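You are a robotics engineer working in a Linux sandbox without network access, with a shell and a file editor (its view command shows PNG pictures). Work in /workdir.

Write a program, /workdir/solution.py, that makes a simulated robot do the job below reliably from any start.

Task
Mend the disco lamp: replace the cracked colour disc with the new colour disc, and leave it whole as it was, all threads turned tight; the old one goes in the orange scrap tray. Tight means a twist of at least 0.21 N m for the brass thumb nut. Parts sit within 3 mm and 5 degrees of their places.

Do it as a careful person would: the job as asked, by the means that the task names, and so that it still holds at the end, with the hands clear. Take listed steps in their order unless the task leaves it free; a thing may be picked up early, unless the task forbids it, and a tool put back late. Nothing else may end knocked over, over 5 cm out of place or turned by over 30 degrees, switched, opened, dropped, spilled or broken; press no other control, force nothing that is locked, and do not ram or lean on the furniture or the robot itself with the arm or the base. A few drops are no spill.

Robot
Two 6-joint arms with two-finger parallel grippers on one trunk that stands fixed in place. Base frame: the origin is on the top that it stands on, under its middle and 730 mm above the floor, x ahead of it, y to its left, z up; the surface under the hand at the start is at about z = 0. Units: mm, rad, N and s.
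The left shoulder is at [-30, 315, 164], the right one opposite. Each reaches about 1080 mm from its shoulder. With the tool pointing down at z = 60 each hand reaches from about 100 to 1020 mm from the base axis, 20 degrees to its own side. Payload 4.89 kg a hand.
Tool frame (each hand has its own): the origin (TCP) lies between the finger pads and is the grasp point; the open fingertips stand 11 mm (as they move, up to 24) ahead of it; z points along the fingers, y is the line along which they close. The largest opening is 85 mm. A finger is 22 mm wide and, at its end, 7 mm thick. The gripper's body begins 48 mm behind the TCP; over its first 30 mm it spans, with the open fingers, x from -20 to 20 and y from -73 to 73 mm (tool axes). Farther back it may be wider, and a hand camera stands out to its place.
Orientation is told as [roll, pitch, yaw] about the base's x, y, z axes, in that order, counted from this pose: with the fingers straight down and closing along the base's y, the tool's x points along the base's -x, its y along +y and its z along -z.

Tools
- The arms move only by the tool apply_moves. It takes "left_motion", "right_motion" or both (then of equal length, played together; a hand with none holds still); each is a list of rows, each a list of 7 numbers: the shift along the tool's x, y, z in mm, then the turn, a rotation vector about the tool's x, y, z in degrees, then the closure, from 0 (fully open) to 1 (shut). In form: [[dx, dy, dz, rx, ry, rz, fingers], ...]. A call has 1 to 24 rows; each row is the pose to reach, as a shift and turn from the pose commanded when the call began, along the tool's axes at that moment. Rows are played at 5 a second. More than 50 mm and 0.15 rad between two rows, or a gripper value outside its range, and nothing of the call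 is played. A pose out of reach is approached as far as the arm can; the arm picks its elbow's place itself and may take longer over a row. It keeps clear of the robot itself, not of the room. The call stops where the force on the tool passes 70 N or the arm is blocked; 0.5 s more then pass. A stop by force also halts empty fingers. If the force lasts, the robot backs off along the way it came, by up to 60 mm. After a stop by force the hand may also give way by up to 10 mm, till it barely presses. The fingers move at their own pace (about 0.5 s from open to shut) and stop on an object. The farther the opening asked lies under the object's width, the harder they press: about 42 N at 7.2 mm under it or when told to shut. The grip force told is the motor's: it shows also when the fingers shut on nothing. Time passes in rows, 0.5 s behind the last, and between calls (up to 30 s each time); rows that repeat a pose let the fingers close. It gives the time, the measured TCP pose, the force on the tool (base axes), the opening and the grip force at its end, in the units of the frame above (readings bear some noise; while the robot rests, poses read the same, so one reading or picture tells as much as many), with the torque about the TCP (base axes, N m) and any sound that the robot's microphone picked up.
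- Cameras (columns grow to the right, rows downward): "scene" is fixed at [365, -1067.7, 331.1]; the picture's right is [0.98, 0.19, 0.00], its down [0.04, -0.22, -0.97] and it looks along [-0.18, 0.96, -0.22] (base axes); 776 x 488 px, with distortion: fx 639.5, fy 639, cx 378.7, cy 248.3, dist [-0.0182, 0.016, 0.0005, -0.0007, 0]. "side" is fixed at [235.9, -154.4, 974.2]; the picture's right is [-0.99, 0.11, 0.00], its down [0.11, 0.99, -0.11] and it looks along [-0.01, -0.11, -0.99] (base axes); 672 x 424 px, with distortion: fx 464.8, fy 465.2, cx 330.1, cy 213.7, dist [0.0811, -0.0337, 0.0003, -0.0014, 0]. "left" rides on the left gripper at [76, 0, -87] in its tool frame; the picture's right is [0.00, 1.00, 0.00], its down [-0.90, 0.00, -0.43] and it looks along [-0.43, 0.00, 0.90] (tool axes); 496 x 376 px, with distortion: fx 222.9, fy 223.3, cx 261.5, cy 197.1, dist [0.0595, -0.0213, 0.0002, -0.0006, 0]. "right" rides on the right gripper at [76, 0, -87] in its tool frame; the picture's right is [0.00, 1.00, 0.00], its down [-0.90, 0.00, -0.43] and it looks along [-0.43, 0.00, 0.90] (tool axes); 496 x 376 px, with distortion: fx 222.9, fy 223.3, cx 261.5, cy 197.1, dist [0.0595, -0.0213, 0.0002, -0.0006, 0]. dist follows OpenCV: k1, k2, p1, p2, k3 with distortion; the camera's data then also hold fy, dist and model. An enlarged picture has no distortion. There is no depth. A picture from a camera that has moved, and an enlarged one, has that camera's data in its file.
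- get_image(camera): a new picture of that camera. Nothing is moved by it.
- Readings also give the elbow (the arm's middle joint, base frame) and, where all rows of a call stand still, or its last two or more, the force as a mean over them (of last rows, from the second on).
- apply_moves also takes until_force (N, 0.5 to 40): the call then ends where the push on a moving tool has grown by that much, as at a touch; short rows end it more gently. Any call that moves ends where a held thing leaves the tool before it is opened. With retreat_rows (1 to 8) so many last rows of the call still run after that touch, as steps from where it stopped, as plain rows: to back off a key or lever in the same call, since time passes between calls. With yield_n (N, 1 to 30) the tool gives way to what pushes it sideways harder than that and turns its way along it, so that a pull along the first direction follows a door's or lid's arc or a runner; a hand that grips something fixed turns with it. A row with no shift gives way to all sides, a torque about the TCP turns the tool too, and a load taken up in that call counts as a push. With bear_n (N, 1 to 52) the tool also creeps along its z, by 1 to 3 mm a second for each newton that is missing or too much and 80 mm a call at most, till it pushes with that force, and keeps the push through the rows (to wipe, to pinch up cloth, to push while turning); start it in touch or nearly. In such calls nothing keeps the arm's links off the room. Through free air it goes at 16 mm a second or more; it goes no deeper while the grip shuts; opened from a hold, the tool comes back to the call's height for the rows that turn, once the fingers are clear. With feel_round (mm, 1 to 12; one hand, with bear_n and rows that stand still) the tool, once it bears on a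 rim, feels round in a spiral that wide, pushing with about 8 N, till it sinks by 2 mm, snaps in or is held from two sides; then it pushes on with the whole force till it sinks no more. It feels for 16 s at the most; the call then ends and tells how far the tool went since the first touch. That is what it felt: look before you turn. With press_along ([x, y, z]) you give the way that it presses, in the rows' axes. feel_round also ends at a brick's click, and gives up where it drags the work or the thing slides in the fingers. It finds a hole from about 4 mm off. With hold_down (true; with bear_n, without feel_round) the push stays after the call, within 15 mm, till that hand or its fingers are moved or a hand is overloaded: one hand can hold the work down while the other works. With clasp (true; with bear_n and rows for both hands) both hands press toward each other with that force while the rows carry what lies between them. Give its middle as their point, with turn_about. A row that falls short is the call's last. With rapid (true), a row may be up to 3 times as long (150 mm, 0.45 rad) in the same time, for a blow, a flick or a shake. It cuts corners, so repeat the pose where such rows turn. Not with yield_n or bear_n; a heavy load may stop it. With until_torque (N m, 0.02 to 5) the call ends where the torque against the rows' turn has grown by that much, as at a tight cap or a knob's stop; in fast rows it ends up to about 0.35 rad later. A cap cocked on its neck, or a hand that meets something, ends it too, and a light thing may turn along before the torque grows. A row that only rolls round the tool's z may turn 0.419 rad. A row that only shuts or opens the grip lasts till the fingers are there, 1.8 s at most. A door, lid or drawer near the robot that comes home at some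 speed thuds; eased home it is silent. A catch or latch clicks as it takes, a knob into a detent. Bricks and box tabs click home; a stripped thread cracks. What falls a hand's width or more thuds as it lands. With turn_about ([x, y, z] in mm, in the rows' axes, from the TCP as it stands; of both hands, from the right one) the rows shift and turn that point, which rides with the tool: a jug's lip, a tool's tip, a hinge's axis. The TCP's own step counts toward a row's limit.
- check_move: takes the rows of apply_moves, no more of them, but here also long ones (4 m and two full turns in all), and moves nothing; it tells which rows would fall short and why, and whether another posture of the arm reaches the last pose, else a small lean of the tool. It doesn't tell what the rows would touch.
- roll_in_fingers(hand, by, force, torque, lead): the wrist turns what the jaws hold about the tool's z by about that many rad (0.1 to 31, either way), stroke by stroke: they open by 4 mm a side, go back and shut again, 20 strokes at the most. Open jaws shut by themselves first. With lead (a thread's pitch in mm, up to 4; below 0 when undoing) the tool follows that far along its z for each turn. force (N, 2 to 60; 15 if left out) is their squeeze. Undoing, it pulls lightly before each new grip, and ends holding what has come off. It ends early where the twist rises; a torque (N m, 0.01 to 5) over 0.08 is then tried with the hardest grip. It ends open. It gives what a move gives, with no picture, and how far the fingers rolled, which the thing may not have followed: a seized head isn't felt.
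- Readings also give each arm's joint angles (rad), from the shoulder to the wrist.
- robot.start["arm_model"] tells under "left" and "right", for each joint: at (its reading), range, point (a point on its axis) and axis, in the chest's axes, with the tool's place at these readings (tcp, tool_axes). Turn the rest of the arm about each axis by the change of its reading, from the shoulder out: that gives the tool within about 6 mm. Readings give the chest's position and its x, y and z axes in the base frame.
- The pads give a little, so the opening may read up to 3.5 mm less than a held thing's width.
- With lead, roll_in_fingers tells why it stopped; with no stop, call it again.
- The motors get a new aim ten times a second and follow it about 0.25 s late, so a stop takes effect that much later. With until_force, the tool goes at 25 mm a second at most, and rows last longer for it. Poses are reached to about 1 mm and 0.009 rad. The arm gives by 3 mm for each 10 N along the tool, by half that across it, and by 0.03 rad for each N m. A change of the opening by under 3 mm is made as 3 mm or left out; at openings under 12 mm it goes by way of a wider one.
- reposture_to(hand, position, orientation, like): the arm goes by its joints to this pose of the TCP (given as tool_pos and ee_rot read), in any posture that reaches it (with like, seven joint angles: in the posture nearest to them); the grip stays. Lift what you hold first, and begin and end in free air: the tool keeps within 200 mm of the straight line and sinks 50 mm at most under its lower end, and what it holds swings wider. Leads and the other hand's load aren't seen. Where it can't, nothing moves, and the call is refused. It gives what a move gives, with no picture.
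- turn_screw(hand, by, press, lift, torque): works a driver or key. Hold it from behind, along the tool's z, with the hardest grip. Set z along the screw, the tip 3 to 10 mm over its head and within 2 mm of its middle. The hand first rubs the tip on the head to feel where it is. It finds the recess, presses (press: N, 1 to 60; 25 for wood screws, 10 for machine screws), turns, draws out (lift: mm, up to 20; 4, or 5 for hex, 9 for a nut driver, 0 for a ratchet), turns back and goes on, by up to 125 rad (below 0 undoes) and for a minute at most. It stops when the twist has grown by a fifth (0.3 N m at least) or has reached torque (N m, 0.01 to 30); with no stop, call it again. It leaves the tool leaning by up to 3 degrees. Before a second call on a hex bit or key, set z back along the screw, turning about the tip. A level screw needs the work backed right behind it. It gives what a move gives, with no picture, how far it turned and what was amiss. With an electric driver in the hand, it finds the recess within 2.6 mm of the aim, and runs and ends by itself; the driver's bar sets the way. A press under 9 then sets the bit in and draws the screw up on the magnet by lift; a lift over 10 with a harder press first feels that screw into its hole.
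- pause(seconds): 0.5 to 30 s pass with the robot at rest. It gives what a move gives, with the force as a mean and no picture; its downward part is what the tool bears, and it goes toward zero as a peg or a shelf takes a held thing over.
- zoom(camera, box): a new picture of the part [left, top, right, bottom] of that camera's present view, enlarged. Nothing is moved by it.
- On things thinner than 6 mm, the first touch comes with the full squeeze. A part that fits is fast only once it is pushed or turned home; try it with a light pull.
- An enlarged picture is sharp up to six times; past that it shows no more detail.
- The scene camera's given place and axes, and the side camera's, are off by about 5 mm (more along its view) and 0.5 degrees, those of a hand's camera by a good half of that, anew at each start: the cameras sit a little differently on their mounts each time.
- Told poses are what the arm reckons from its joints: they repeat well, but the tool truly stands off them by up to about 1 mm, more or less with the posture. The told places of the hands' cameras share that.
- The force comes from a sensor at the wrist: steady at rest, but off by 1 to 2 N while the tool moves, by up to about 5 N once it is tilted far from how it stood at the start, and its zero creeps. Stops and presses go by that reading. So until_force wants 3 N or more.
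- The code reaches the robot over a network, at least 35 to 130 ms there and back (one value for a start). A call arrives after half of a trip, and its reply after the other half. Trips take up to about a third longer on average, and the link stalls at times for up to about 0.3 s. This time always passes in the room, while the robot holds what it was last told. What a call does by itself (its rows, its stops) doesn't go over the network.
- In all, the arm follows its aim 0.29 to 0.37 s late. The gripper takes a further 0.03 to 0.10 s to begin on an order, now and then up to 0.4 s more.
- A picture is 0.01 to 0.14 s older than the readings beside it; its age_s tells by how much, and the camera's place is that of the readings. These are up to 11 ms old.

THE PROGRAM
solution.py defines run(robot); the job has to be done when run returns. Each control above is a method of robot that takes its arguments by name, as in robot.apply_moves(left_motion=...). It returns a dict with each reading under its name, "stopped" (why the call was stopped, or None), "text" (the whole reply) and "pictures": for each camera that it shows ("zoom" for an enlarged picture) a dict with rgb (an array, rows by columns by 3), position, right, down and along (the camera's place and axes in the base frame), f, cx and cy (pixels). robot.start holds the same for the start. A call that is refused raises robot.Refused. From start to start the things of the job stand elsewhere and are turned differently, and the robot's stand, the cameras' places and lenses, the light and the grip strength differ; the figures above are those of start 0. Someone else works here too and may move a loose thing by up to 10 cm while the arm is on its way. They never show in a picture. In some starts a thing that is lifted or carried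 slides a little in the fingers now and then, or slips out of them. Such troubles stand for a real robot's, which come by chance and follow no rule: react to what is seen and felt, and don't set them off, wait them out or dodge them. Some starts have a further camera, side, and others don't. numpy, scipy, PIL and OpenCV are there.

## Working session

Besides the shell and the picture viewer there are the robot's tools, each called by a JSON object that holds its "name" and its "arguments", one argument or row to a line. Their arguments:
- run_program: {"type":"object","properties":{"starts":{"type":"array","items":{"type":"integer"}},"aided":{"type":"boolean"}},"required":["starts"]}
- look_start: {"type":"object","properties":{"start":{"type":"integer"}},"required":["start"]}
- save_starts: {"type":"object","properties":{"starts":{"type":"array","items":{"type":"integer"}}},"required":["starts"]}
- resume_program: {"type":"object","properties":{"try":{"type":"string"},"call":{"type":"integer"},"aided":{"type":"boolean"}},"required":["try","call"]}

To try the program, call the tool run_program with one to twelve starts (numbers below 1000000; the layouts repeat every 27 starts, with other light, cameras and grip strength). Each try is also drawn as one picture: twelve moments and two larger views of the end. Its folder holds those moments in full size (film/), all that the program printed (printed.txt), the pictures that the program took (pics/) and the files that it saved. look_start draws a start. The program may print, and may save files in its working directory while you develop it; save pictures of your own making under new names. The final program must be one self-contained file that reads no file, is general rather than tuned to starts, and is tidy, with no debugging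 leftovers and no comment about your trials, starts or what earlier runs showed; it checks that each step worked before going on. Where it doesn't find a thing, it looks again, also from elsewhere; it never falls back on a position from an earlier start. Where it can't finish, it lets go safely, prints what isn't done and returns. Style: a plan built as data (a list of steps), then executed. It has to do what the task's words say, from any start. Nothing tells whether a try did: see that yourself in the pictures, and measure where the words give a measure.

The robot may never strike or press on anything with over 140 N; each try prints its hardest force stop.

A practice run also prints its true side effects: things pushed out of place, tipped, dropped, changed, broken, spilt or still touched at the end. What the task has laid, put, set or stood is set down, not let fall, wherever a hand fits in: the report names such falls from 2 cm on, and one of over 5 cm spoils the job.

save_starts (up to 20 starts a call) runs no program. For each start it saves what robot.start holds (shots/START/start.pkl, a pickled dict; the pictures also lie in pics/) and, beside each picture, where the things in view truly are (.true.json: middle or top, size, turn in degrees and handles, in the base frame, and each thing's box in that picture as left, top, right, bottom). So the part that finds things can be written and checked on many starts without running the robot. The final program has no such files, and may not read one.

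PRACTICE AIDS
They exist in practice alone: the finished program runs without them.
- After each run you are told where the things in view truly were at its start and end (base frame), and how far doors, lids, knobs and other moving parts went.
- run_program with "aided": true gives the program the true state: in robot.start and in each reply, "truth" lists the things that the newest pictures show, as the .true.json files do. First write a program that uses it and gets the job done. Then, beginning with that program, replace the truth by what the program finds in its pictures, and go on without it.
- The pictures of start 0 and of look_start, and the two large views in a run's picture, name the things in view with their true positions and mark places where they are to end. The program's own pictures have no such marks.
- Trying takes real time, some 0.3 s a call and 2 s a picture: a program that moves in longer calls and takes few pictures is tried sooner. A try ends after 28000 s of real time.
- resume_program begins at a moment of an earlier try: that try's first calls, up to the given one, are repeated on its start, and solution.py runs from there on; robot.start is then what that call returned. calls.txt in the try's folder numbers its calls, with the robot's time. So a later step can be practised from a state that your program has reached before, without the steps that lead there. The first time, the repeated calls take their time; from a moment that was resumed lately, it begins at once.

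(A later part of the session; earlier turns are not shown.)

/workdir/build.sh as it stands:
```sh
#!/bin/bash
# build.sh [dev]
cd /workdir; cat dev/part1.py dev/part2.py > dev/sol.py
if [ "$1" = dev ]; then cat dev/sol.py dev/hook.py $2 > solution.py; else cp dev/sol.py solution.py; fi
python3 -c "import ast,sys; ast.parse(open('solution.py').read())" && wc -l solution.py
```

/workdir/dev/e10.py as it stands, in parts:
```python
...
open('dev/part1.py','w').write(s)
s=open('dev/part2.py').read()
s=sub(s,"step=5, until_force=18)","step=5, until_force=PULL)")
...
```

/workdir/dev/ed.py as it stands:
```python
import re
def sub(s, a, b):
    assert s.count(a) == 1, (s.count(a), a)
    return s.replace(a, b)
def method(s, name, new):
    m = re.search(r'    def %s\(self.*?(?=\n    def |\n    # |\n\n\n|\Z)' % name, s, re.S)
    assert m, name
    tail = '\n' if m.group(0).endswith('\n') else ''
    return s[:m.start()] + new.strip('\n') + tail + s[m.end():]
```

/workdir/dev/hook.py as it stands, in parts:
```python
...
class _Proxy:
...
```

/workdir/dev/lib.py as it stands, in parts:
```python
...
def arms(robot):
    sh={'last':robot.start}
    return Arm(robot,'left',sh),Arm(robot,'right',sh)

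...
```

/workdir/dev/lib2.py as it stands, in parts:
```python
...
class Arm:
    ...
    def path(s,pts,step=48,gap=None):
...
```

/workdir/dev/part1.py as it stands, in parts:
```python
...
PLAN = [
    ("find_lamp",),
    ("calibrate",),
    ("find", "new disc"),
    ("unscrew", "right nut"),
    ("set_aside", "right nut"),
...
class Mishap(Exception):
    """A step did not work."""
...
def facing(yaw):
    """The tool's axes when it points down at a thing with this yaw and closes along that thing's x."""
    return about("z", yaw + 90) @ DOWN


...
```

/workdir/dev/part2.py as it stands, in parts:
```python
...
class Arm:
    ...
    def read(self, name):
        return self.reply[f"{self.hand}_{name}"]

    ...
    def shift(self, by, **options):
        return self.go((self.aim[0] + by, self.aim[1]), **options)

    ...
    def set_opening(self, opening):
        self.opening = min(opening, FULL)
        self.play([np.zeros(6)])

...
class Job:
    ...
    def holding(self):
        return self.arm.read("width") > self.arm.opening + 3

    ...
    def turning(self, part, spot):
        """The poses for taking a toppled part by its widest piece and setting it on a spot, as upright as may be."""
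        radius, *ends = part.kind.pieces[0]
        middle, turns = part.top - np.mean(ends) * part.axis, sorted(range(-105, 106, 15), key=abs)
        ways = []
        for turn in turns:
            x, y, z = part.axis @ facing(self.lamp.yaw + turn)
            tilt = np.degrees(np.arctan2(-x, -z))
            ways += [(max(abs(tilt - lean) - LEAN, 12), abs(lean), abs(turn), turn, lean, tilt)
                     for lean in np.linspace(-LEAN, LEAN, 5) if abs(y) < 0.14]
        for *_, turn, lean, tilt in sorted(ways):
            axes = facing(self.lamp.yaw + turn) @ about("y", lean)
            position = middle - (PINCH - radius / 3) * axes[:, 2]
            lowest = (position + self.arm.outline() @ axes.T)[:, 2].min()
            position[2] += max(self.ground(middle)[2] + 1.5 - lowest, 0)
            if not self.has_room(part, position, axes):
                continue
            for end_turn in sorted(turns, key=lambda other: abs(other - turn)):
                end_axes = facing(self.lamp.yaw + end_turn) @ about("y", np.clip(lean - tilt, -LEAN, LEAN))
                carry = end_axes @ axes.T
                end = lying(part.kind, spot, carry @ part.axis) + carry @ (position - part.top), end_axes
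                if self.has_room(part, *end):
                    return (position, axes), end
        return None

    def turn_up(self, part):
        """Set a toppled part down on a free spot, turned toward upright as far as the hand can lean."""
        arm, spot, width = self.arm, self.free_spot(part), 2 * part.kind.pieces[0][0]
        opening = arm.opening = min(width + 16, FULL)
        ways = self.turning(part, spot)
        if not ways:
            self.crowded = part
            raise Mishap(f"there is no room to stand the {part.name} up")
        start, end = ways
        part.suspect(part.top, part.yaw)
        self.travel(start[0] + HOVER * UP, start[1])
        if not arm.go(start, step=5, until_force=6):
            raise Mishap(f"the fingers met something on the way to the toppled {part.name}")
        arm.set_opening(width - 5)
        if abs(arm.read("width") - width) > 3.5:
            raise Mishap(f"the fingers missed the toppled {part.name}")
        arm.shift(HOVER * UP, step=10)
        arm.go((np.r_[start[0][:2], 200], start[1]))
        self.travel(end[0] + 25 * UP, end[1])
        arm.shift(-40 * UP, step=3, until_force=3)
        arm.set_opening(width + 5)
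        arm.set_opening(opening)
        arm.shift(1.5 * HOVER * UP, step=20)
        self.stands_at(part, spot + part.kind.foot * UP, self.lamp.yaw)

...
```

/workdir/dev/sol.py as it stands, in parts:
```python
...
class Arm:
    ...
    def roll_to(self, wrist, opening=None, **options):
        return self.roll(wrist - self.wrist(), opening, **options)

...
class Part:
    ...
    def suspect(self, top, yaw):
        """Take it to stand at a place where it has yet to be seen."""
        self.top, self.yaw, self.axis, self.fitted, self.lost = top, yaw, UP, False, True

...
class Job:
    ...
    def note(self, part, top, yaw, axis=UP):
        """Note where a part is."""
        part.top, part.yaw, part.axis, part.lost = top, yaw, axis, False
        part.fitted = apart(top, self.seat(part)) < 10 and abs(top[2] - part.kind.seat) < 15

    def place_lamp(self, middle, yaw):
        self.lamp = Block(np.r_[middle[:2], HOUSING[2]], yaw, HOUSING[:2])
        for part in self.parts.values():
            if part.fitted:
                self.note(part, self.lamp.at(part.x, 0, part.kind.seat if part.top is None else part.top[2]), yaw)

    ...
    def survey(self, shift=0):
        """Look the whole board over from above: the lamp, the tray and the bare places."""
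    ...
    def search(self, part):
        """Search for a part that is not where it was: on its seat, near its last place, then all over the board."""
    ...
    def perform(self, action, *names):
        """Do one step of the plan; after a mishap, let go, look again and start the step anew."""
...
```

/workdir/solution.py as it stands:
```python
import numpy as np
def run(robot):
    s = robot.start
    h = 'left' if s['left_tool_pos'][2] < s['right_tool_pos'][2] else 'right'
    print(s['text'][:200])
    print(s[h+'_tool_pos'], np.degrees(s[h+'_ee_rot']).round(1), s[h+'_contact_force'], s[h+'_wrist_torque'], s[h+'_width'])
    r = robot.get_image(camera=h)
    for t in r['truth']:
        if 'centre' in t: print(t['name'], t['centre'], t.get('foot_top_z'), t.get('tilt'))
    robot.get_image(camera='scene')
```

```bash
cd /workdir; cat > dev/e12.py <<'E'
import sys; sys.path.insert(0,'dev')
from ed import *
s=open('dev/part2.py').read()
s=sub(s,'''        """The poses for taking a toppled part by its widest piece and setting it on a spot, as upright as may be."""
''','''        """The poses for taking a toppled part by its widest piece and setting it on a spot, as upright as may be.

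        Where the fingers have no room to close square to its axis, they take it askew and only carry it there.
        """
''')
s=sub(s,'''        for turn in turns:
            x, y, z = part.axis @ facing(self.lamp.yaw + turn)
            tilt = np.degrees(np.arctan2(-x, -z))
            ways += [(max(abs(tilt - lean) - LEAN, 12), abs(lean), abs(turn), turn, lean, tilt)
                     for lean in np.linspace(-LEAN, LEAN, 5) if abs(y) < 0.14]
''','''        for turn, lean in product(turns, np.linspace(-LEAN, LEAN, 5)):
            x, y, z = part.axis @ facing(self.lamp.yaw + turn)
            askew = abs(y) > 0.14
            tilt = 0 if askew else np.degrees(np.arctan2(-x, -z))
            ways.append((askew, max(abs(tilt - lean) - LEAN, 12), abs(lean), abs(turn), turn, lean, tilt))
''')
s=sub(s,'''        arm.set_opening(width - 5)
        if abs(arm.read("width") - width) > 3.5:
            raise Mishap(f"the fingers missed the toppled {part.name}")
        arm.shift(HOVER * UP, step=10)
''','''        arm.set_opening(width / 2)
        if not self.holding() or not arm.shift(HOVER * UP, step=5, until_force=PULL):
            raise Mishap(f"the fingers missed the toppled {part.name}")
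''')
s=sub(s,'''        arm.set_opening(width + 5)
''','''        arm.set_opening(arm.read("width") + 5)
''')
open('dev/part2.py','w').write(s)
E
python3 dev/e12.py; grep -n "^==\|no room\|INJECT\|DROP\|drop\|fallen" runs/021_start42/trace.txt | cut -c1-220 | tail -24; cat dev/x3.py
```

```text
608:693 1148s search_round/sight_fallen/travel [320.  110.3 199.7] [  0.   0. -30.] F [-0.6 -0.9  0.3] T -0.01 w 37.2
609:696 1152s search_round/sight_fallen/travel [367.6 137.4 199.8] [ -0.   0. -89.] F [-1.5 -1.2  0. ] T 0.0 w 37.2
610:698 1153s search/search_round/sight_fallen [367.5 137.3 199.8] [  0.   0. -24.] F [-0.5 -0.8 -0.4] T 0.0 w 37.2
611:     698 fallen r13.5 views 4 at [367.68  82.48   9.  ] -> [367.97  83.41  23.49] tilt 85 head 6 q0.64 3s [true brass thumb nut [359.0, 82.0] z[4.0, 40.0] tilt 90]
612:fit right nut: there is no room to stand the right nut up
632:720 1190s search_round/sight_fallen/travel [358.3  24.8 199.8] [-0.  0. 90.] F [-0.6 -0.4 -0.5] T 0.0 w 37.2
633:723 1194s search_round/sight_fallen/travel [310.2  52.5 199.5] [-0.  0. 30.] F [ 0.2 -1.3 -0.7] T 0.0 w 37.2
634:726 1197s search_round/sight_fallen/travel [309.9 106.6 200. ] [ -0.   0. -30.] F [-0.3 -1.2 -0.5] T -0.02 w 37.2
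635:729 1201s search_round/sight_fallen/travel [357.3 134.5 200.5] [  0.   0. -90.] F [-1.  -0.9 -0.2] T -0.02 w 37.2
636:731 1202s search/search_round/sight_fallen [357.3 134.5 200.4] [  0.   0. -25.] F [-1.1 -1.3  0.1] T -0.01 w 37.2
637:     731 fallen r13.5 views 4 at [357.78  79.44   9.  ] -> [367.93  82.32  22.5 ] tilt 90 head 0 q0.66 5s [true brass thumb nut [359.0, 82.0] z[4.0, 40.0] tilt 90]
638:733 1212s search_round/sight_fallen/travel [ 373.9 -171.5  199.5] [ 0.  0. 90.] F [-0.5 -1.1 -0.5] T -0.01 w 37.2
639:736 1216s search_round/sight_fallen/travel [ 326.  -143.9  200.2] [ 0.  0. 30.] F [-0.4 -0.5 -0.1] T -0.02 w 37.2
640:739 1219s search_round/sight_fallen/travel [326.3 -89.5 199.6] [  0.  -0. -30.] F [-1.  -1.3 -0.2] T 0.0 w 37.2
641:742 1223s search_round/sight_fallen/travel [373.5 -62.1 200.5] [  0.   0. -90.] F [-0.9 -0.6 -0.2] T -0.01 w 37.2
642:744 1224s search/search_round/sight_fallen [373.5 -62.  200.4] [  0.   0. -44.] F [-1.  -0.9  0.2] T 0.0 w 37.2
643:     744 fallen r13.5 views 4 at [ 373.78 -116.56    9.  ] -> [ 369.01 -121.73   23.79] tilt 70 head 0 q0.09 4s [true orange scrap tray [245.0, -130.0] z[9.0, 31.0] tilt 0]
644:746 1233s search_round/sight_fallen/travel [368.1  28.8 199.8] [ 0.  0. 90.] F [-0.8 -0.9  0. ] T -0.01 w 37.2
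645:749 1237s search_round/sight_fallen/travel [320.5  55.7 200.1] [-0.  0. 30.] F [-0.3 -0.7 -0.1] T 0.0 w 37.2
646:752 1240s search_round/sight_fallen/travel [320.2 110.7 199.8] [  0.  -0. -30.] F [-1.1 -1.4 -0.1] T -0.01 w 37.2
647:755 1244s search_round/sight_fallen/travel [367.7 138.1 200.5] [  0.   0. -90.] F [-0.5 -0.9  0.2] T 0.0 w 37.2
648:757 1245s search/search_round/sight_fallen [367.6 138.  200.5] [  0.   0. -24.] F [-0.7 -1.   0.1] T -0.01 w 37.2
649:     757 fallen r13.5 views 4 at [367.78  83.44   9.  ] -> [367.53  83.81  22.5 ] tilt 90 head 6 q0.65 4s [true brass thumb nut [359.0, 82.0] z[4.0, 40.0] tilt 90]
650:fit right nut: there is no room to stand the right nut up


# drops injected at random
import zlib as _z
_D = dict(count=None, rng=None, left=4)
_lift = Job.lift
def _lift2(s, part):
    if _D['rng'] is None: _D['rng'] = np.random.default_rng(_z.crc32(s.robot.start['pictures']['scene']['rgb'].tobytes()) + SEED)
    g = _D['rng']
    _D['count'] = int(g.integers(5, 34)) if _D['left'] and g.random() < CHANCE.get(part.name, 0.33) and _D.get('last') != (part.name, _S.get('step')) else None
    return _lift(s, part)
Job.lift = _lift2
_pf2 = Job.perform
def _perform2(s, *step):
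    _S['step'] = step[0] == 'fit'
    return _pf2(s, *step)
Job.perform = _perform2
def _inject(r, j, kw):
    key = 'left_motion' if 'left_motion' in kw else 'right_motion'; rows = kw[key]
    if not (j and j.held) or _D['count'] is None: return r.apply_moves(**kw)
    if len(rows) <= _D['count']:
        _D['count'] -= len(rows); return r.apply_moves(**kw)
    k = _D['count']; _D['count'] = None; _D['left'] -= 1; _D['last'] = (j.held.name, _S.get('step'))
    wide = max(0, 1 - (j.held.kind.width + 12) / FULL)
    out = r.apply_moves(**{key: rows[:k] + [row[:6] + [wide] for row in rows[k:k + 2]]})
    _print('DROP', j.held.name, out[key.split('_')[0] + '_tool_pos'], 'call', _S['n'])
    out = r.apply_moves(**{key: [[0] * 6 + [rows[-1][6]]]}); _S['n'] += 1
    out = dict(out); out['stopped'] = 'the held thing left the tool'
    return out
_S['inject'] = _inject
SEED = 1; CHANCE = {"right nut": 0.25, "left nut": 0.25}

_run2 = run
def run(robot):
    global CHANCE, SEED
    import os
    _print('cwd', os.getcwd())
    leaf = [t for t in robot.start['truth'] if 'new' in t['name']][0]['centre']
    if not any(abs(leaf[0] - a) + abs(leaf[1] - b) < 2 for a, b in ((114, -157), (130, -157), (90, -165))):
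        CHANCE = {n: 0.6 if 'nut' in n else 0.1 for n in PARTS}; SEED = 2
    _run2(robot)
```

```bash
cd /workdir; tail -5 runs/021_start42/calls.txt; grep "^==" runs/021_start42/trace.txt | tail -2; cat > dev/x4.py <<'E'


def run(robot):
    robot = _Proxy(robot); job = Job(robot); _S['job'] = job
    job.arm = job.arms[0]; job.arm.fix = np.array(FIX) / [1, 1, 1, 57, 57, 57]; job.arm.opening = 37
    job.place_lamp(np.array([250, 80, 0.]), -90)
    P = job.parts; P['new disc'].fitted = True; P['new disc'].lost = False; job.place_lamp(np.array([250, 80, 0.]), -90)
    job.note(P['cracked disc'], np.array([245, -133, 31.]), -90)
    P['right nut'].suspect(np.array([360, 82, 27.]), -90)
    job.arm.roll_to(0); job.survey()
    for step in PLAN[-4:]:
        if not job.perform(*step): _print('failed', step); break
    _pk.dump(_LOG, open('log.pkl', 'wb'))
E
python3 - <<'E'
import re
l=[x for x in open('/workdir/runs/021_start42/trace.txt') if x.startswith('== fit right nut')][0]
v=re.search(r'fix \[(.*?)\]',l).group(1).split()
open('/workdir/dev/x4.py','a').write('FIX = ['+', '.join(v)+']\n')
E
./build.sh dev dev/x4.py; tail -1 solution.py
```

```text
756 1243.9 s zoom
757 1245.3 s apply_moves
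758 1250.9 s apply_moves
759 1252.2 s apply_moves
760 1253.2 s apply_moves
== tighten left nut call 399 fix [0.24 2.51 2.02 0.06 0.23 0.11] lamp (array([249.75,  80.94]), -89.98)
== fit right nut call 447 fix [0.24 2.51 2.02 0.06 0.23 0.11] lamp (array([249.75,  80.94]), -89.98)
1312 solution.py
FIX = [0.24, 2.51, 2.02, 0.06, 0.23, 0.11]
```

```bash
cd /workdir; ls shots | tr '\n' ' '; python3 - <<'E'
s=open('dev/x4.py').read()
s=s.replace("    robot = _Proxy(robot); job","""    robot = _Proxy(robot); st = dict(robot.start)
    st['arm_model'] = {'left': {'point': [[60, 420, 0]]}, 'right': {'point': [[60, -420, 0]]}}
    st['pictures'] = {h: robot._r.get_image(camera=h)['pictures'][h] for h in ('left', 'right')}
    robot.__dict__['start'] = st; job""")
open('dev/x4.py','w').write(s)
E
./build.sh dev dev/x4.py
```

```text
0 1 10 11 12 13 14 15 16 2 3 4 5 6 7 8 9 1315 solution.py
```

{"name": "resume_program", "arguments": {
  "try": "021_start42",
  "call": 760,
  "aided": true
}}

```text
start 42: the program ran to its end; ended at 1603 s after 215 calls; force stops 0; side effects: disco nut2 was dropped, not set down; disco nut1 was dropped, not set down; picture: runs/030_start42/film.png
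truly, at the start (base frame, mm): new colour disc middle [289.0, 286.0, 18.0], turned -34.0 degrees; prism dome middle [250.0, 80.0, 85.0], turned -90.0 degrees; purple dome guard middle [250.0, 80.0, 100.0], turned -90.0 degrees; red spindle cap middle [250.0, 80.0, 89.0], turned -90.0 degrees; brass thumb nut middle [250.0, 148.0, 74.0], turned -90.0 degrees; brass thumb nut middle [250.0, 12.0, 74.0], turned -90.0 degrees; cracked colour disc middle [250.0, 80.0, 71.0], turned -90.0 degrees; disco scrap top [245.0, -130.0, 13.0], turned -90.0 degrees; disco lamp leaflet middle [585.0, 148.0, 133.0], turned -81.0 degrees; disco lamp board middle [300.0, 80.0, 15.0], turned -90.0 degrees; disco lamp housing middle [250.0, 80.0, 50.0], turned -90.0 degrees; orange scrap tray middle [245.0, -130.0, 20.0], turned -90.0 degrees
truly, at the end (base frame, mm): new colour disc middle [250.0, 81.0, 71.0], turned -33.0 degrees; prism dome middle [249.0, 81.0, 85.0], turned -89.0 degrees; purple dome guard middle [250.0, 81.0, 100.0], turned -90.0 degrees; red spindle cap middle [250.0, 81.0, 89.0], turned -89.0 degrees; brass thumb nut middle [249.0, 149.0, 74.0], turned -171.0 degrees; brass thumb nut middle [250.0, 13.0, 74.0], turned 138.0 degrees; cracked colour disc middle [245.0, -133.0, 22.0], turned -90.0 degrees; disco scrap top [245.0, -129.0, 13.0], turned -90.0 degrees; disco lamp housing middle [250.0, 81.0, 50.0], turned -90.0 degrees; disco lamp board middle [300.0, 81.0, 15.0], turned -90.0 degrees; disco lamp leaflet middle [585.0, 148.0, 133.0], turned -81.0 degrees; orange scrap tray middle [245.0, -129.0, 20.0], turned -90.0 degrees
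    8 candidates right nut [[[198.0, -18.0, 27.0], [356.0, 84.0, 27.0]], [[354.0, 83.0, 27.0], [487.0, 154.0, 18.0]]] true [([249.0, 149.0, 74.0], 0), ([359.0, 82.0, 22.0], 90)]
    32 fallen r13.5 views 4 at [198. -18.   9.] -> [194.32  -1.9   31.49] tilt 85 head 0 q0.43 3s [true orange scrap tray [245.0, -130.0] z[9.0, 31.0] tilt 0]
    45 fallen r13.5 views 4 at [356.  84.   9.] -> [367.88  82.28  22.5 ] tilt 90 head 0 q0.67 3s [true brass thumb nut [359.0, 82.0] z[4.0, 40.0] tilt 90]
    64 candidates right nut [[[377.0, -114.0, 27.0], [353.0, 78.0, 27.0]], [[375.0, -110.0, 27.0], [288.0, -171.0, 31.0]]] true [([249.0, 149.0, 74.0], 0), ([380.0, -116.0, 22.0], 90)]
    88 fallen r13.5 views 4 at [ 377. -114.    9.] -> [ 388.24 -111.8    22.5 ] tilt 90 head 30 q0.65 3s [true brass thumb nut [380.0, -116.0] z[4.0, 40.0] tilt 90]
    101 fallen r13.5 views 4 at [353.  78.   9.] -> [343.46  68.23  21.49] tilt 85 head 180 q0.11 3s [true new colour disc [250.0, 81.0] z[62.0, 80.0] tilt 0]
```

```bash
cd /workdir; grep -H "DROP" runs/021_start*/printed.txt | sed 's/runs.021_//; s/.printed.txt//'; grep -v "fallen\|candid" runs/030_start42/printed.txt; grep "turn_up" runs/030_start42/trace.txt | cut -c1-190
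```

```text
start30:DROP left nut [254.7, -56.5, 62.1] call 122
start33:DROP left nut [214.6, -213.4, 168.1] call 100
start33:DROP dome [435.6, -266.7, 68.2] call 176
start33:DROP new disc [132.2, -156.3, 73.4] call 256
start33:DROP dome [435.8, -267.9, 81.2] call 330
start38:DROP dome [391.7, -265.0, 146.0] call 140
start38:DROP new disc [89.5, -164.8, 152.2] call 373
start38:DROP dome [261.0, -261.7, 134.5] call 453
start39:DROP right nut [461.2, -310.6, 168.4] call 62
start39:DROP left nut [213.9, -214.9, 167.3] call 123
start39:DROP left nut [289.1, -127.9, 157.0] call 380
start40:DROP right nut [308.4, -308.6, 163.8] call 395
start41:DROP left nut [275.0, -64.5, 70.5] call 104
start41:DROP left nut [307.3, -153.6, 157.5] call 331
start42:DROP right nut [374.5, -115.5, 168.6] call 62
start42:DROP left nut [391.0, 231.1, 75.8] call 146
start42:DROP cracked disc [244.4, -133.7, 53.0] call 249
start42:DROP right nut [340.1, 80.8, 183.3] call 462
start43:DROP right nut [311.0, -309.6, 145.5] call 64
start43:DROP left nut [215.3, -214.5, 167.6] call 135
start43:DROP new disc [264.9, -261.9, 152.2] call 270
start54:DROP right nut [309.5, -309.9, 152.9] call 60
start54:DROP left nut [214.1, -214.5, 157.8] call 131
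start54:DROP cracked disc [409.5, -414.1, 56.9] call 245
start54:DROP cap [262.4, -262.5, 153.0] call 318
start55:DROP right nut [463.2, -308.7, 167.0] call 62
start58:DROP left nut [248.7, 146.2, 167.7] call 100
start58:DROP guard [370.6, 98.4, 91.4] call 157
start58:DROP dome [366.2, -47.8, 77.3] call 199
start58:DROP left nut [390.0, 227.8, 81.0] call 377
start61:DROP left nut [248.9, 148.1, 167.7] call 99
start61:DROP cap [249.2, 81.1, 147.7] call 195
start61:DROP left nut [392.6, 226.3, 157.0] call 351
start61:DROP right nut [338.8, 82.3, 156.6] call 438
48 1326s find/turn_up/travel [361.6  82.6  95.7] [ -0.   0. -60.] F [-0.1 -0.8 -0.4] T 0.0 w 43.2
49 1329s reach_for/find/turn_up [362.5  82.6  36. ] [ -0.   0. -60.] F [-0.3 -0.6 -0.6] T 0.0 w 43.2
50 1330s reach_for/find/turn_up [362.5  82.6  36.2] [ -0.   0. -60.] F [-0.4 -0.7 -0.7] T 0.0 w 18.0
51 1334s reach_for/find/turn_up [362.   82.8  96.2] [ -0.   0. -60.] F [-0.2 -0.5 -1.1] T -0.02 w 18.0
52 1335s reach_for/find/turn_up [361.8  82.7 200.5] [ -0.   0. -60.] F [-0.2 -1.  -1.3] T -0.02 w 18.0
53 1338s find/turn_up/travel [ 377.5 -114.2   61.1] [ -0.   0. -60.] F [-0.7 -0.8 -0.9] T 0.01 w 18.0
54 1341s reach_for/find/turn_up [ 378.8 -113.9   36.3] [ -0.   0. -60.] F [-1.  -0.9  0.3] T 0.0 w 18.0 stopped in row 11 (left hand): the force on the tool changed by as muc
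55 1342s reach_for/find/turn_up [ 378.  -113.2   36.1] [ -0.   0. -60.] F [-0.3 -1.  -0.4] T 0.0 w 22.4
56 1343s reach_for/find/turn_up [ 378.  -113.2   36.1] [ -0.   0. -60.] F [-0.4 -1.  -0.3] T 0.0 w 43.5
57 1345s reach_for/find/turn_up [ 377.7 -114.3  126.1] [ -0.   0. -60.] F [-0.8 -1.  -0.6] T 0.0 w 43.5
104 1415s find/turn_up/travel [ 382.6 -114.6   95.8] [ 0. -0. 30.] F [-0.7 -1.   0.2] T 0.03 w 43.5
105 1419s reach_for/find/turn_up [ 382.7 -114.8   35.5] [ 0. -0. 30.] F [-0.1 -0.6 -0.2] T 0.01 w 43.5
106 1420s reach_for/find/turn_up [ 382.7 -114.7   35.7] [ 0. -0. 30.] F [-0.4 -0.6  0.6] T 0.0 w 26.0
107 1423s reach_for/find/turn_up [ 383.  -114.7   95.8] [ 0. -0. 30.] F [-0.6 -1.2 -1.4] T 0.0 w 26.0
108 1424s reach_for/find/turn_up [ 382.7 -114.6  200. ] [ 0. -0. 30.] F [-0.6 -0.5 -0.6] T -0.01 w 26.0
109 1430s find/turn_up/travel [ 342.6 -107.8   58.3] [  0. -36. -90.] F [-2.1 -0.7 -0.7] T 0.22 w 26.0
110 1432s reach_for/find/turn_up [ 343.3 -108.5   34.7] [  0. -36. -90.] F [-1.5 -0.4 -0.1] T 0.17 w 26.0 stopped in row 11 (left hand): the force on the tool changed by as muc
111 1434s reach_for/find/turn_up [ 342.7 -108.1   34.6] [  0. -36. -90.] F [-1.2 -1.  -0.6] T 0.13 w 30.8
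112 1435s reach_for/find/turn_up [ 342.7 -108.1   34.6] [  0. -36. -90.] F [-1.5 -1.  -0.2] T 0.16 w 42.8
113 1437s reach_for/find/turn_up [ 342.6 -107.9  124.5] [  0. -36. -90.] F [-2.4 -0.5 -0.2] T 0.22 w 42.8
```

```bash
cd /workdir; printf 'def run(robot):\n    robot.pause(seconds=2)\n' > solution.py; sed -n 60,67p runs/021_start42/calls.txt | tr '\n' ';'
```

```text
60 134.1 s apply_moves;61 136.5 s apply_moves;62 139.1 s apply_moves;63 140.2 s apply_moves;64 141.4 s apply_moves;65 142.8 s apply_moves;66 144.0 s apply_moves;67 147.2 s apply_moves;
```

{"name": "resume_program", "arguments": {
  "try": "021_start42",
  "call": 64,
  "aided": true
}}

```text
start 42: the program ran to its end; ended at 144 s after 1 calls; force stops 0; side effects: none; picture: runs/031_start42/film.png
truly, at the start (base frame, mm): new colour disc middle [289.0, 286.0, 18.0], turned -34.0 degrees; prism dome middle [250.0, 80.0, 85.0], turned -90.0 degrees; purple dome guard middle [250.0, 80.0, 100.0], turned -90.0 degrees; red spindle cap middle [250.0, 80.0, 89.0], turned -90.0 degrees; brass thumb nut middle [250.0, 148.0, 74.0], turned -90.0 degrees; brass thumb nut middle [250.0, 12.0, 74.0], turned -90.0 degrees; cracked colour disc middle [250.0, 80.0, 71.0], turned -90.0 degrees; disco scrap top [245.0, -130.0, 13.0], turned -90.0 degrees; disco lamp leaflet middle [585.0, 148.0, 133.0], turned -81.0 degrees; disco lamp board middle [300.0, 80.0, 15.0], turned -90.0 degrees; disco lamp housing middle [250.0, 80.0, 50.0], turned -90.0 degrees; orange scrap tray middle [245.0, -130.0, 20.0], turned -90.0 degrees
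truly, at the end (base frame, mm): new colour disc middle [289.0, 286.0, 18.0], turned -34.0 degrees; prism dome middle [250.0, 80.0, 85.0], turned -90.0 degrees; purple dome guard middle [250.0, 80.0, 100.0], turned -90.0 degrees; red spindle cap middle [250.0, 80.0, 89.0], turned -90.0 degrees; brass thumb nut middle [250.0, 148.0, 74.0], turned -90.0 degrees; brass thumb nut middle [337.0, -78.0, 18.0], turned -69.0 degrees; cracked colour disc middle [250.0, 80.0, 71.0], turned -90.0 degrees; disco scrap top [245.0, -130.0, 13.0], turned -90.0 degrees; orange scrap tray middle [245.0, -130.0, 20.0], turned -90.0 degrees; disco lamp board middle [300.0, 80.0, 15.0], turned -90.0 degrees; disco lamp housing middle [250.0, 80.0, 50.0], turned -90.0 degrees; disco lamp leaflet middle [585.0, 148.0, 133.0], turned -81.0 degrees
```

```bash
cd /workdir; grep -n "^==\|^[a-z_]* .*: \|turn_up\|fallen r" runs/021_start42/trace.txt | grep -v "travel" | cut -c1-150 | head -50
```

```text
1:== find_lamp call 0 fix None lamp None
9:== calibrate call 6 fix [0. 0. 0. 0. 0. 0.] lamp (array([246.,  77.]), -90.0)
23:== find new disc call 17 fix [0.24 2.51 2.02 0.06 0.23 0.11] lamp (array([250. ,  80.3]), -90.08)
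35:== unscrew right nut call 30 fix [0.24 2.51 2.02 0.06 0.23 0.11] lamp (array([250. ,  80.3]), -90.08)
65:== set_aside right nut call 61 fix [0.24 2.51 2.02 0.06 0.23 0.11] lamp (array([250. ,  80.3]), -90.08)
67:set_aside right nut: the held thing left the tool
94:== unscrew left nut call 92 fix [0.24 2.51 2.02 0.06 0.23 0.11] lamp (array([250. ,  80.3]), -90.08)
124:== set_aside left nut call 123 fix [0.24 2.51 2.02 0.06 0.23 0.11] lamp (array([250. ,  80.3]), -90.08)
126:set_aside left nut: stopped in row 9 (left hand): the held thing left the tool; the commanded pose is now the measured one
146:set_aside left nut: the held thing left the tool
173:== set_aside guard call 176 fix [0.24 2.51 2.02 0.06 0.23 0.11] lamp (array([250. ,  80.3]), -90.08)
192:== set_aside dome call 196 fix [0.24 2.51 2.02 0.06 0.23 0.11] lamp (array([250. ,  80.3]), -90.08)
212:== set_aside cap call 215 fix [0.24 2.51 2.02 0.06 0.23 0.11] lamp (array([250. ,  80.3]), -90.08)
231:== scrap cracked disc call 234 fix [0.24 2.51 2.02 0.06 0.23 0.11] lamp (array([250. ,  80.3]), -90.08)
247:scrap cracked disc: the held thing left the tool
279:== fit new disc call 281 fix [0.24 2.51 2.02 0.06 0.23 0.11] lamp (array([250. ,  80.3]), -90.08)
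302:== fit cap call 303 fix [0.24 2.51 2.02 0.06 0.23 0.11] lamp (array([249.77,  80.97]), -89.99)
331:== fit dome call 332 fix [0.24 2.51 2.02 0.06 0.23 0.11] lamp (array([249.61,  80.94]), -89.95)
354:== fit guard call 354 fix [0.24 2.51 2.02 0.06 0.23 0.11] lamp (array([249.78,  80.88]), -89.96)
376:== fit left nut call 377 fix [0.24 2.51 2.02 0.06 0.23 0.11] lamp (array([249.89,  80.85]), -89.98)
398:== tighten left nut call 399 fix [0.24 2.51 2.02 0.06 0.23 0.11] lamp (array([249.75,  80.94]), -89.98)
443:== fit right nut call 447 fix [0.24 2.51 2.02 0.06 0.23 0.11] lamp (array([249.75,  80.94]), -89.98)
457:fit right nut: the held thing left the tool
488:     504 fallen r13.5 views 4 at [358.1  78.7   9. ] -> [367.68  82.15  22.5 ] tilt 90 head 0 q0.67 3s [true brass thumb nut [359.0, 82.0] z[4.0, 
494:     517 fallen r13.5 views 4 at [ 374.1 -117.3    9. ] -> [ 368.99 -122.77   24.31] tilt 65 head 6 q0.08 3s [true orange scrap tray [245.0, -130.
500:     530 fallen r13.5 views 4 at [340.1  80.7   9. ] -> [359.49  79.95  12.71] tilt 155 head -30 q0.51 3s [true brass thumb nut [359.0, 82.0] z[4.
501:fit right nut: there is no room to stand the right nut up
526:     563 fallen r13.5 views 4 at [357.68  80.15   9.  ] -> [367.82  82.45  22.5 ] tilt 90 head 0 q0.66 3s [true brass thumb nut [359.0, 82.0] z[4.
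532:     576 fallen r13.5 views 4 at [ 373.68 -115.85    9.  ] -> [ 365.02 -125.62   24.69] tilt 60 head -17 q0.08 3s [true orange scrap tray [245.0, 
538:     589 fallen r13.5 views 4 at [367.68  82.15   9.  ] -> [367.48  82.15  22.5 ] tilt 90 head 0 q0.66 4s [true brass thumb nut [359.0, 82.0] z[4.
539:fit right nut: there is no room to stand the right nut up
567:     626 fallen r13.5 views 4 at [359.82  78.45   9.  ] -> [367.68  82.48  22.5 ] tilt 90 head 0 q0.66 4s [true brass thumb nut [359.0, 82.0] z[4.
573:     639 fallen r13.5 views 4 at [ 373.82 -115.55    9.  ] -> [ 363.67 -109.36   24.69] tilt 60 head 40 q0.08 3s [true orange scrap tray [245.0, -
574:fit right nut: there is no room to stand the right nut up
599:     672 fallen r13.5 views 4 at [357.68  78.48   9.  ] -> [367.78  83.44  22.5 ] tilt 90 head 6 q0.66 4s [true brass thumb nut [359.0, 82.0] z[4.
605:     685 fallen r13.5 views 4 at [ 373.68 -115.52    9.  ] -> [ 368.33 -119.55   23.79] tilt 70 head 0 q0.09 4s [true orange scrap tray [245.0, -1
611:     698 fallen r13.5 views 4 at [367.68  82.48   9.  ] -> [367.97  83.41  23.49] tilt 85 head 6 q0.64 3s [true brass thumb nut [359.0, 82.0] z[4.
612:fit right nut: there is no room to stand the right nut up
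637:     731 fallen r13.5 views 4 at [357.78  79.44   9.  ] -> [367.93  82.32  22.5 ] tilt 90 head 0 q0.66 5s [true brass thumb nut [359.0, 82.0] z[4.
643:     744 fallen r13.5 views 4 at [ 373.78 -116.56    9.  ] -> [ 369.01 -121.73   23.79] tilt 70 head 0 q0.09 4s [true orange scrap tray [245.0, -1
649:     757 fallen r13.5 views 4 at [367.78  83.44   9.  ] -> [367.53  83.81  22.5 ] tilt 90 head 6 q0.65 4s [true brass thumb nut [359.0, 82.0] z[4.
650:fit right nut: there is no room to stand the right nut up
```

{"name": "resume_program", "arguments": {
  "try": "021_start42",
  "call": 149,
  "aided": true
}}

```text
start 42: the program ran to its end; ended at 307 s after 1 calls; force stops 0; side effects: none; picture: runs/032_start42/film.png
truly, at the start (base frame, mm): new colour disc middle [289.0, 286.0, 18.0], turned -34.0 degrees; prism dome middle [250.0, 80.0, 85.0], turned -90.0 degrees; purple dome guard middle [250.0, 80.0, 100.0], turned -90.0 degrees; red spindle cap middle [250.0, 80.0, 89.0], turned -90.0 degrees; brass thumb nut middle [250.0, 148.0, 74.0], turned -90.0 degrees; brass thumb nut middle [250.0, 12.0, 74.0], turned -90.0 degrees; cracked colour disc middle [250.0, 80.0, 71.0], turned -90.0 degrees; disco scrap top [245.0, -130.0, 13.0], turned -90.0 degrees; disco lamp leaflet middle [585.0, 148.0, 133.0], turned -81.0 degrees; disco lamp board middle [300.0, 80.0, 15.0], turned -90.0 degrees; disco lamp housing middle [250.0, 80.0, 50.0], turned -90.0 degrees; orange scrap tray middle [245.0, -130.0, 20.0], turned -90.0 degrees
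truly, at the end (base frame, mm): new colour disc middle [289.0, 286.0, 18.0], turned -34.0 degrees; prism dome middle [250.0, 80.0, 85.0], turned -90.0 degrees; purple dome guard middle [250.0, 80.0, 100.0], turned -90.0 degrees; red spindle cap middle [250.0, 80.0, 89.0], turned -90.0 degrees; brass thumb nut middle [391.0, 230.0, 18.0], turned -101.0 degrees; brass thumb nut middle [375.0, -116.0, 18.0], turned -68.0 degrees; cracked colour disc middle [250.0, 80.0, 71.0], turned -90.0 degrees; disco scrap top [245.0, -130.0, 13.0], turned -90.0 degrees; disco lamp leaflet middle [585.0, 148.0, 133.0], turned -81.0 degrees; disco lamp board middle [300.0, 80.0, 15.0], turned -90.0 degrees; disco lamp housing middle [250.0, 80.0, 50.0], turned -90.0 degrees; orange scrap tray middle [245.0, -130.0, 20.0], turned -90.0 degrees
```

{"name": "resume_program", "arguments": {
  "try": "021_start42",
  "call": 447,
  "aided": true
}}

```text
start 42: the program ran to its end; ended at 781 s after 1 calls; force stops 0; side effects: none; picture: runs/033_start42/film.png
truly, at the start (base frame, mm): new colour disc middle [289.0, 286.0, 18.0], turned -34.0 degrees; prism dome middle [250.0, 80.0, 85.0], turned -90.0 degrees; purple dome guard middle [250.0, 80.0, 100.0], turned -90.0 degrees; red spindle cap middle [250.0, 80.0, 89.0], turned -90.0 degrees; brass thumb nut middle [250.0, 148.0, 74.0], turned -90.0 degrees; brass thumb nut middle [250.0, 12.0, 74.0], turned -90.0 degrees; cracked colour disc middle [250.0, 80.0, 71.0], turned -90.0 degrees; disco scrap top [245.0, -130.0, 13.0], turned -90.0 degrees; disco lamp leaflet middle [585.0, 148.0, 133.0], turned -81.0 degrees; disco lamp board middle [300.0, 80.0, 15.0], turned -90.0 degrees; disco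 lamp housing middle [250.0, 80.0, 50.0], turned -90.0 degrees; orange scrap tray middle [245.0, -130.0, 20.0], turned -90.0 degrees
truly, at the end (base frame, mm): new colour disc middle [250.0, 80.0, 71.0], turned -30.0 degrees; prism dome middle [250.0, 80.0, 85.0], turned -83.0 degrees; purple dome guard middle [371.0, 100.0, 48.0], turned -90.0 degrees; red spindle cap middle [358.0, -173.0, 17.0], turned -90.0 degrees; brass thumb nut middle [392.0, 231.0, 18.0], turned -101.0 degrees; brass thumb nut middle [375.0, -117.0, 18.0], turned -68.0 degrees; cracked colour disc middle [244.0, -134.0, 22.0], turned -78.0 degrees; disco scrap top [245.0, -130.0, 13.0], turned -90.0 degrees; disco lamp housing middle [250.0, 80.0, 50.0], turned -90.0 degrees; disco lamp board middle [300.0, 80.0, 15.0], turned -90.0 degrees; orange scrap tray middle [245.0, -130.0, 20.0], turned -90.0 degrees; disco lamp leaflet middle [585.0, 148.0, 133.0], turned -81.0 degrees
```

```bash
cd /workdir; sed -n '124,172p;443,460p' runs/021_start42/trace.txt | grep -v "block\|check" | cut -c1-210
```

```text
== set_aside left nut call 123 fix [0.24 2.51 2.02 0.06 0.23 0.11] lamp (array([250. ,  80.3]), -90.08)
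124 273s put_down/bring/travel [391.  230.1 101.9] [-0.  0.  0.] F [ 0.1 -0.2 -0.3] T 0.01 w 18.0 heard: thud stopped in row 9 (left hand): the held thing left the tool; the comman
set_aside left nut: stopped in row 9 (left hand): the held thing left the tool; the commanded pose is now the measured one
125 274s let_go [391. 230. 102.] [-0.  0.  0.] F [-0.2 -0.2 -0.2] T 0.02 w 28.1
126 276s let_go [391.  229.9 161.8] [-0. -0.  0.] F [ 0.  -0.5 -0.7] T 0.0 w 28.1
127 276s let_go [391.1 229.9 161.7] [-0.  0. -9.] F [-0.3 -0.3 -0.1] T -0.01 w 28.1
128 280s survey/travel [320.4  80.3 340. ] [-0.  0. -0.] F [ 0.1 -0.5  0.4] T 0.01 w 28.1
130 282s search/survey/travel [320.4  80.4 340. ] [-0.  0. -0.] F [ 0.  -0.3 -0.1] T 0.0 w 37.2
     132 candidates left nut [[[397.0, 232.0, 27.0], [247.0, 148.0, 83.0]], [[405.0, 241.0, 27.0], [488.0, 153.0, 18.0]]] true [([405.0, 240.0, 18.0], 0), ([375.0, -116.0, 18.0], 0)]
135 288s stands_at/approach/travel [404.2 241.4 101.8] [-0.  0. -0.] F [-0.2 -0.8  0.3] T 0.01 w 36.7
     136 rings3.33x1 [404.85 240.69  27.  ] d [-0.27  0.    0.  ] ax [0. 0.] q0.99 [true brass thumb nut [405.0, 240.0] z[9.0, 27.0] tilt 0]
139 290s find/approach/travel [405.1 240.8 100.7] [-0.  0. -0.] F [-0.2 -0.5  0.7] T 0.0 w 37.2
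     140 rings3.33x1 [404.79 240.7   27.  ] d [-0.06  0.01  0.  ] ax [0. 0.] q1.00 [true brass thumb nut [405.0, 240.0] z[9.0, 27.0] tilt 0]
142 292s set_aside/take/reach_for [405.1 240.8 100.7] [-0.  0. -0.] F [-0.1 -0.7  0.5] T 0.01 w 37.2
143 295s set_aside/take/reach_for [404.9 241.1  41.1] [-0.  0. -0.] F [-0.2 -0.4  0. ] T 0.01 w 36.7
144 296s set_aside/take/close_on [404.8 241.1  41.2] [-0.  0. -0.] F [-0.4 -0.4  0.6] T 0.01 w 27.5
145 299s set_aside/take/lift [404.5 241.4 100.8] [-0.  0. -0.] F [-0.4 -0.1 -0.7] T -0.01 w 27.5
147 303s put_down/bring/travel [391.  231.   75.7] [-0.  0. -0.] F [0.3 0.  0.1] T 0.01 w 17.7
set_aside left nut: the held thing left the tool
148 304s let_go [391.  231.   75.6] [-0.  0. -0.] F [ 0.3 -0.1  0.2] T 0.01 w 27.5
149 305s let_go [390.8 231.3 136.5] [-0.  0. -0.] F [-0.2 -0.5  0. ] T -0.01 w 27.5
150 306s let_go [390.8 231.3 136.3] [-0.  0. -9.] F [-0.3 -0.8 -0.1] T 0.0 w 27.5
151 309s survey/travel [319.9  79.5 339.7] [ 0. -0.  0.] F [ 0.1 -0.3  0.5] T 0.01 w 27.5
153 312s search/survey/travel [320.   79.6 339.7] [ 0. -0.  0.] F [-0.2 -0.1  0.6] T 0.01 w 36.7
     155 candidates left nut [[[391.0, 227.0, 27.0], [249.0, 145.0, 83.0]], [[396.0, 235.0, 27.0], [275.0, 267.0, 27.0]]] true [([396.0, 235.0, 18.0], 0), ([375.0, -116.0, 18.0], 0)]
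158 318s stands_at/approach/travel [395.2 236.1 101.8] [0. 0. 0.] F [ 0.  -0.6  0.8] T 0.0 w 36.7
     159 rings3.33x1 [396.03 235.81  27.  ] d [-0.27  0.39  0.  ] ax [0. 0.] q1.00 [true brass thumb nut [396.0, 235.0] z[9.0, 27.0] tilt 0]
162 320s find/approach/travel [395.2 235.7 101.8] [ 0. -0.  0.] F [-0.4 -0.2  0.6] T 0.01 w 36.7
     163 rings3.33x1 [395.93 235.8   27.  ] d [-0.1  -0.01  0.  ] ax [0. 0.] q0.99 [true brass thumb nut [396.0, 235.0] z[9.0, 27.0] tilt 0]
165 321s set_aside/take/reach_for [395.5 235.7 100.9] [ 0. -0.  0.] F [-0.3 -0.6  0.5] T 0.02 w 36.7
166 324s set_aside/take/reach_for [396.2 236.1  41. ] [0. 0. 0.] F [-0.2 -0.1  0. ] T 0.02 w 36.7
167 326s set_aside/take/close_on [396.2 236.2  41.3] [0. 0. 0.] F [ 0.2 -0.2  0.6] T 0.02 w 26.0
168 329s set_aside/take/lift [395.9 235.9 100.8] [0. 0. 0.] F [-0.3 -0.1 -0.7] T 0.0 w 26.0
169 332s put_down/bring/travel [391.3 231.   76.8] [0. 0. 0.] F [-0.6 -0.3 -0.3] T 0.02 w 26.0
     170 rings3.33x1 [391.15 231.71  62.5 ] d [0.12 1.11 0.  ] ax [0. 0.] q0.86 [true brass thumb nut [391.0, 231.0] z[44.0, 63.0] tilt 1]
171 333s set_aside/put_down/bring [391.2 229.5  76.3] [0. 0. 0.] F [-0.3  0.  -0.2] T 0.0 w 26.0
172 336s set_aside/put_down/lower [391.8 229.3  41.1] [ 0. -0.  0.] F [-0.1  0.   1.4] T 0.02 w 26.0 stopped in row 14 (left hand): the force on the tool changed by as muc
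173 337s set_aside/put_down/release [391.8 229.3  41. ] [0. 0. 0.] F [ 0.  -0.2  0.9] T 0.02 w 29.9
174 339s set_aside/put_down/release [391.8 229.3  41. ] [0. 0. 0.] F [ 0.  -0.6  0.6] T 0.01 w 37.2
175 340s set_aside/put_down/release [391.4 229.5 101.3] [ 0. -0.  0.] F [-0.1 -0.5 -0.3] T 0.0 w 37.2
     176 rings3.33x1 [391.75 229.78  27.  ] d [ 0.55 -0.4   0.  ] ax [0. 0.] q1.00 [true brass thumb nut [392.0, 229.0] z[9.0, 27.0] tilt 0]
== fit right nut call 447 fix [0.24 2.51 2.02 0.06 0.23 0.11] lamp (array([249.75,  80.94]), -89.98)
448 789s survey/travel [320.3  81.4 339.5] [ 0. -0.  1.] F [-0.6 -0.7  0. ] T -0.01 w 37.2
452 794s find/approach/travel [ 375.6 -115.7  100.8] [0. 0. 0.] F [-0.5 -0.5 -0.2] T 0.0 w 37.2
     453 rings3.33x1 [ 374.88 -115.87   27.  ] d [0.02 0.35 0.  ] ax [0. 0.] q0.92 [true brass thumb nut [375.0, -116.0] z[9.0, 27.0] tilt 0]
455 795s fit/take/reach_for [ 375.6 -115.6  100.8] [ 0. -0.  0.] F [-0.5 -0.6 -0.2] T 0.0 w 37.2
456 798s fit/take/reach_for [ 375.3 -115.8   41.1] [ 0. -0.  0.] F [-1.2 -0.9 -0.4] T 0.0 w 37.2
457 800s fit/take/close_on [ 375.2 -115.8   41.3] [ 0. -0.  0.] F [-0.7 -0.4 -0.4] T 0.0 w 26.0
458 803s fit/take/lift [ 374.7 -115.5  100.7] [ 0. -0.  0.] F [-0.8 -0.5 -1.3] T -0.02 w 26.0
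459 806s fit/measure_lamp/travel [339.8  81.2 156.5] [0. 0. 0.] F [-0.7 -0.5 -1.2] T 0.0 w 26.0
     460 rings2x1 [249.67  13.72  77.  ] d [-0.12  0.77  0.  ] ax [0. 0.] q1.00 [true new colour disc [250.0, 81.0] z[62.0, 80.0] tilt 0]
     461 rings3.33x1 [248.98 149.55  83.  ] d [ 0.14 -0.06  0.  ] ax [0. 0.] q0.94 [true brass thumb nut [249.0, 149.0] z[65.0, 83.0] tilt 0]
463 809s fit/bring/travel [340.1  80.7 183.2] [ 0. -0.  0.] F [-0.6 -0.2 -0.6] T -0.02 w 18.0
fit right nut: the held thing left the tool
464 810s let_go [340.   80.7 183.2] [ 0. -0.  0.] F [-0.5 -0.3 -0.6] T -0.01 w 28.1
465 811s let_go [339.4  81.1 243.2] [ 0. -0.  0.] F [-0.3 -0.4 -0.9] T -0.01 w 28.1
466 812s let_go [339.4  81.  243. ] [  0.   0. -33.] F [-0.4 -0.4 -0.2] T -0.02 w 28.1
```

```bash
cd /workdir; for s in 41 55 40; do tail -1 runs/021_start$s/calls.txt; done
```

```text
633 1088.6 s get_image
498 843.2 s get_image
1114 1763.5 s get_image
```

{"name": "resume_program", "arguments": {
  "try": "021_start55",
  "call": 498,
  "aided": true
}}

```text
start 55: the program ran to its end; ended at 846 s after 1 calls; force stops 0; side effects: none; picture: runs/034_start55/film.png
truly, at the start (base frame, mm): new colour disc middle [182.0, -95.0, 18.0], turned -52.0 degrees; prism dome middle [262.0, -262.0, 85.0], turned -45.0 degrees; purple dome guard middle [262.0, -262.0, 100.0], turned -45.0 degrees; red spindle cap middle [262.0, -262.0, 89.0], turned -45.0 degrees; brass thumb nut middle [214.0, -214.0, 74.0], turned -45.0 degrees; brass thumb nut middle [310.0, -310.0, 74.0], turned -45.0 degrees; cracked colour disc middle [262.0, -262.0, 71.0], turned -45.0 degrees; disco scrap top [407.0, -414.0, 13.0], turned -45.0 degrees; disco lamp leaflet middle [486.0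, 4.0, 133.0], turned -53.0 degrees; orange scrap tray middle [407.0, -414.0, 20.0], turned -45.0 degrees; disco lamp board middle [297.0, -226.0, 15.0], turned -45.0 degrees; disco lamp housing middle [262.0, -262.0, 50.0], turned -45.0 degrees
truly, at the end (base frame, mm): new colour disc middle [263.0, -261.0, 71.0], turned -52.0 degrees; prism dome middle [264.0, -260.0, 85.0], turned -44.0 degrees; purple dome guard middle [263.0, -261.0, 100.0], turned -45.0 degrees; red spindle cap middle [263.0, -261.0, 89.0], turned -66.0 degrees; brass thumb nut middle [214.0, -213.0, 74.0], turned 160.0 degrees; brass thumb nut middle [311.0, -309.0, 74.0], turned -117.0 degrees; cracked colour disc middle [410.0, -413.0, 22.0], turned -43.0 degrees; disco scrap top [408.0, -413.0, 13.0], turned -45.0 degrees; disco lamp housing middle [263.0, -261.0, 50.0], turned -45.0 degrees; disco lamp board middle [299.0, -226.0, 15.0], turned -45.0 degrees; disco lamp leaflet middle [486.0, 4.0, 133.0], turned -53.0 degrees; orange scrap tray middle [408.0, -413.0, 20.0], turned -45.0 degrees
```

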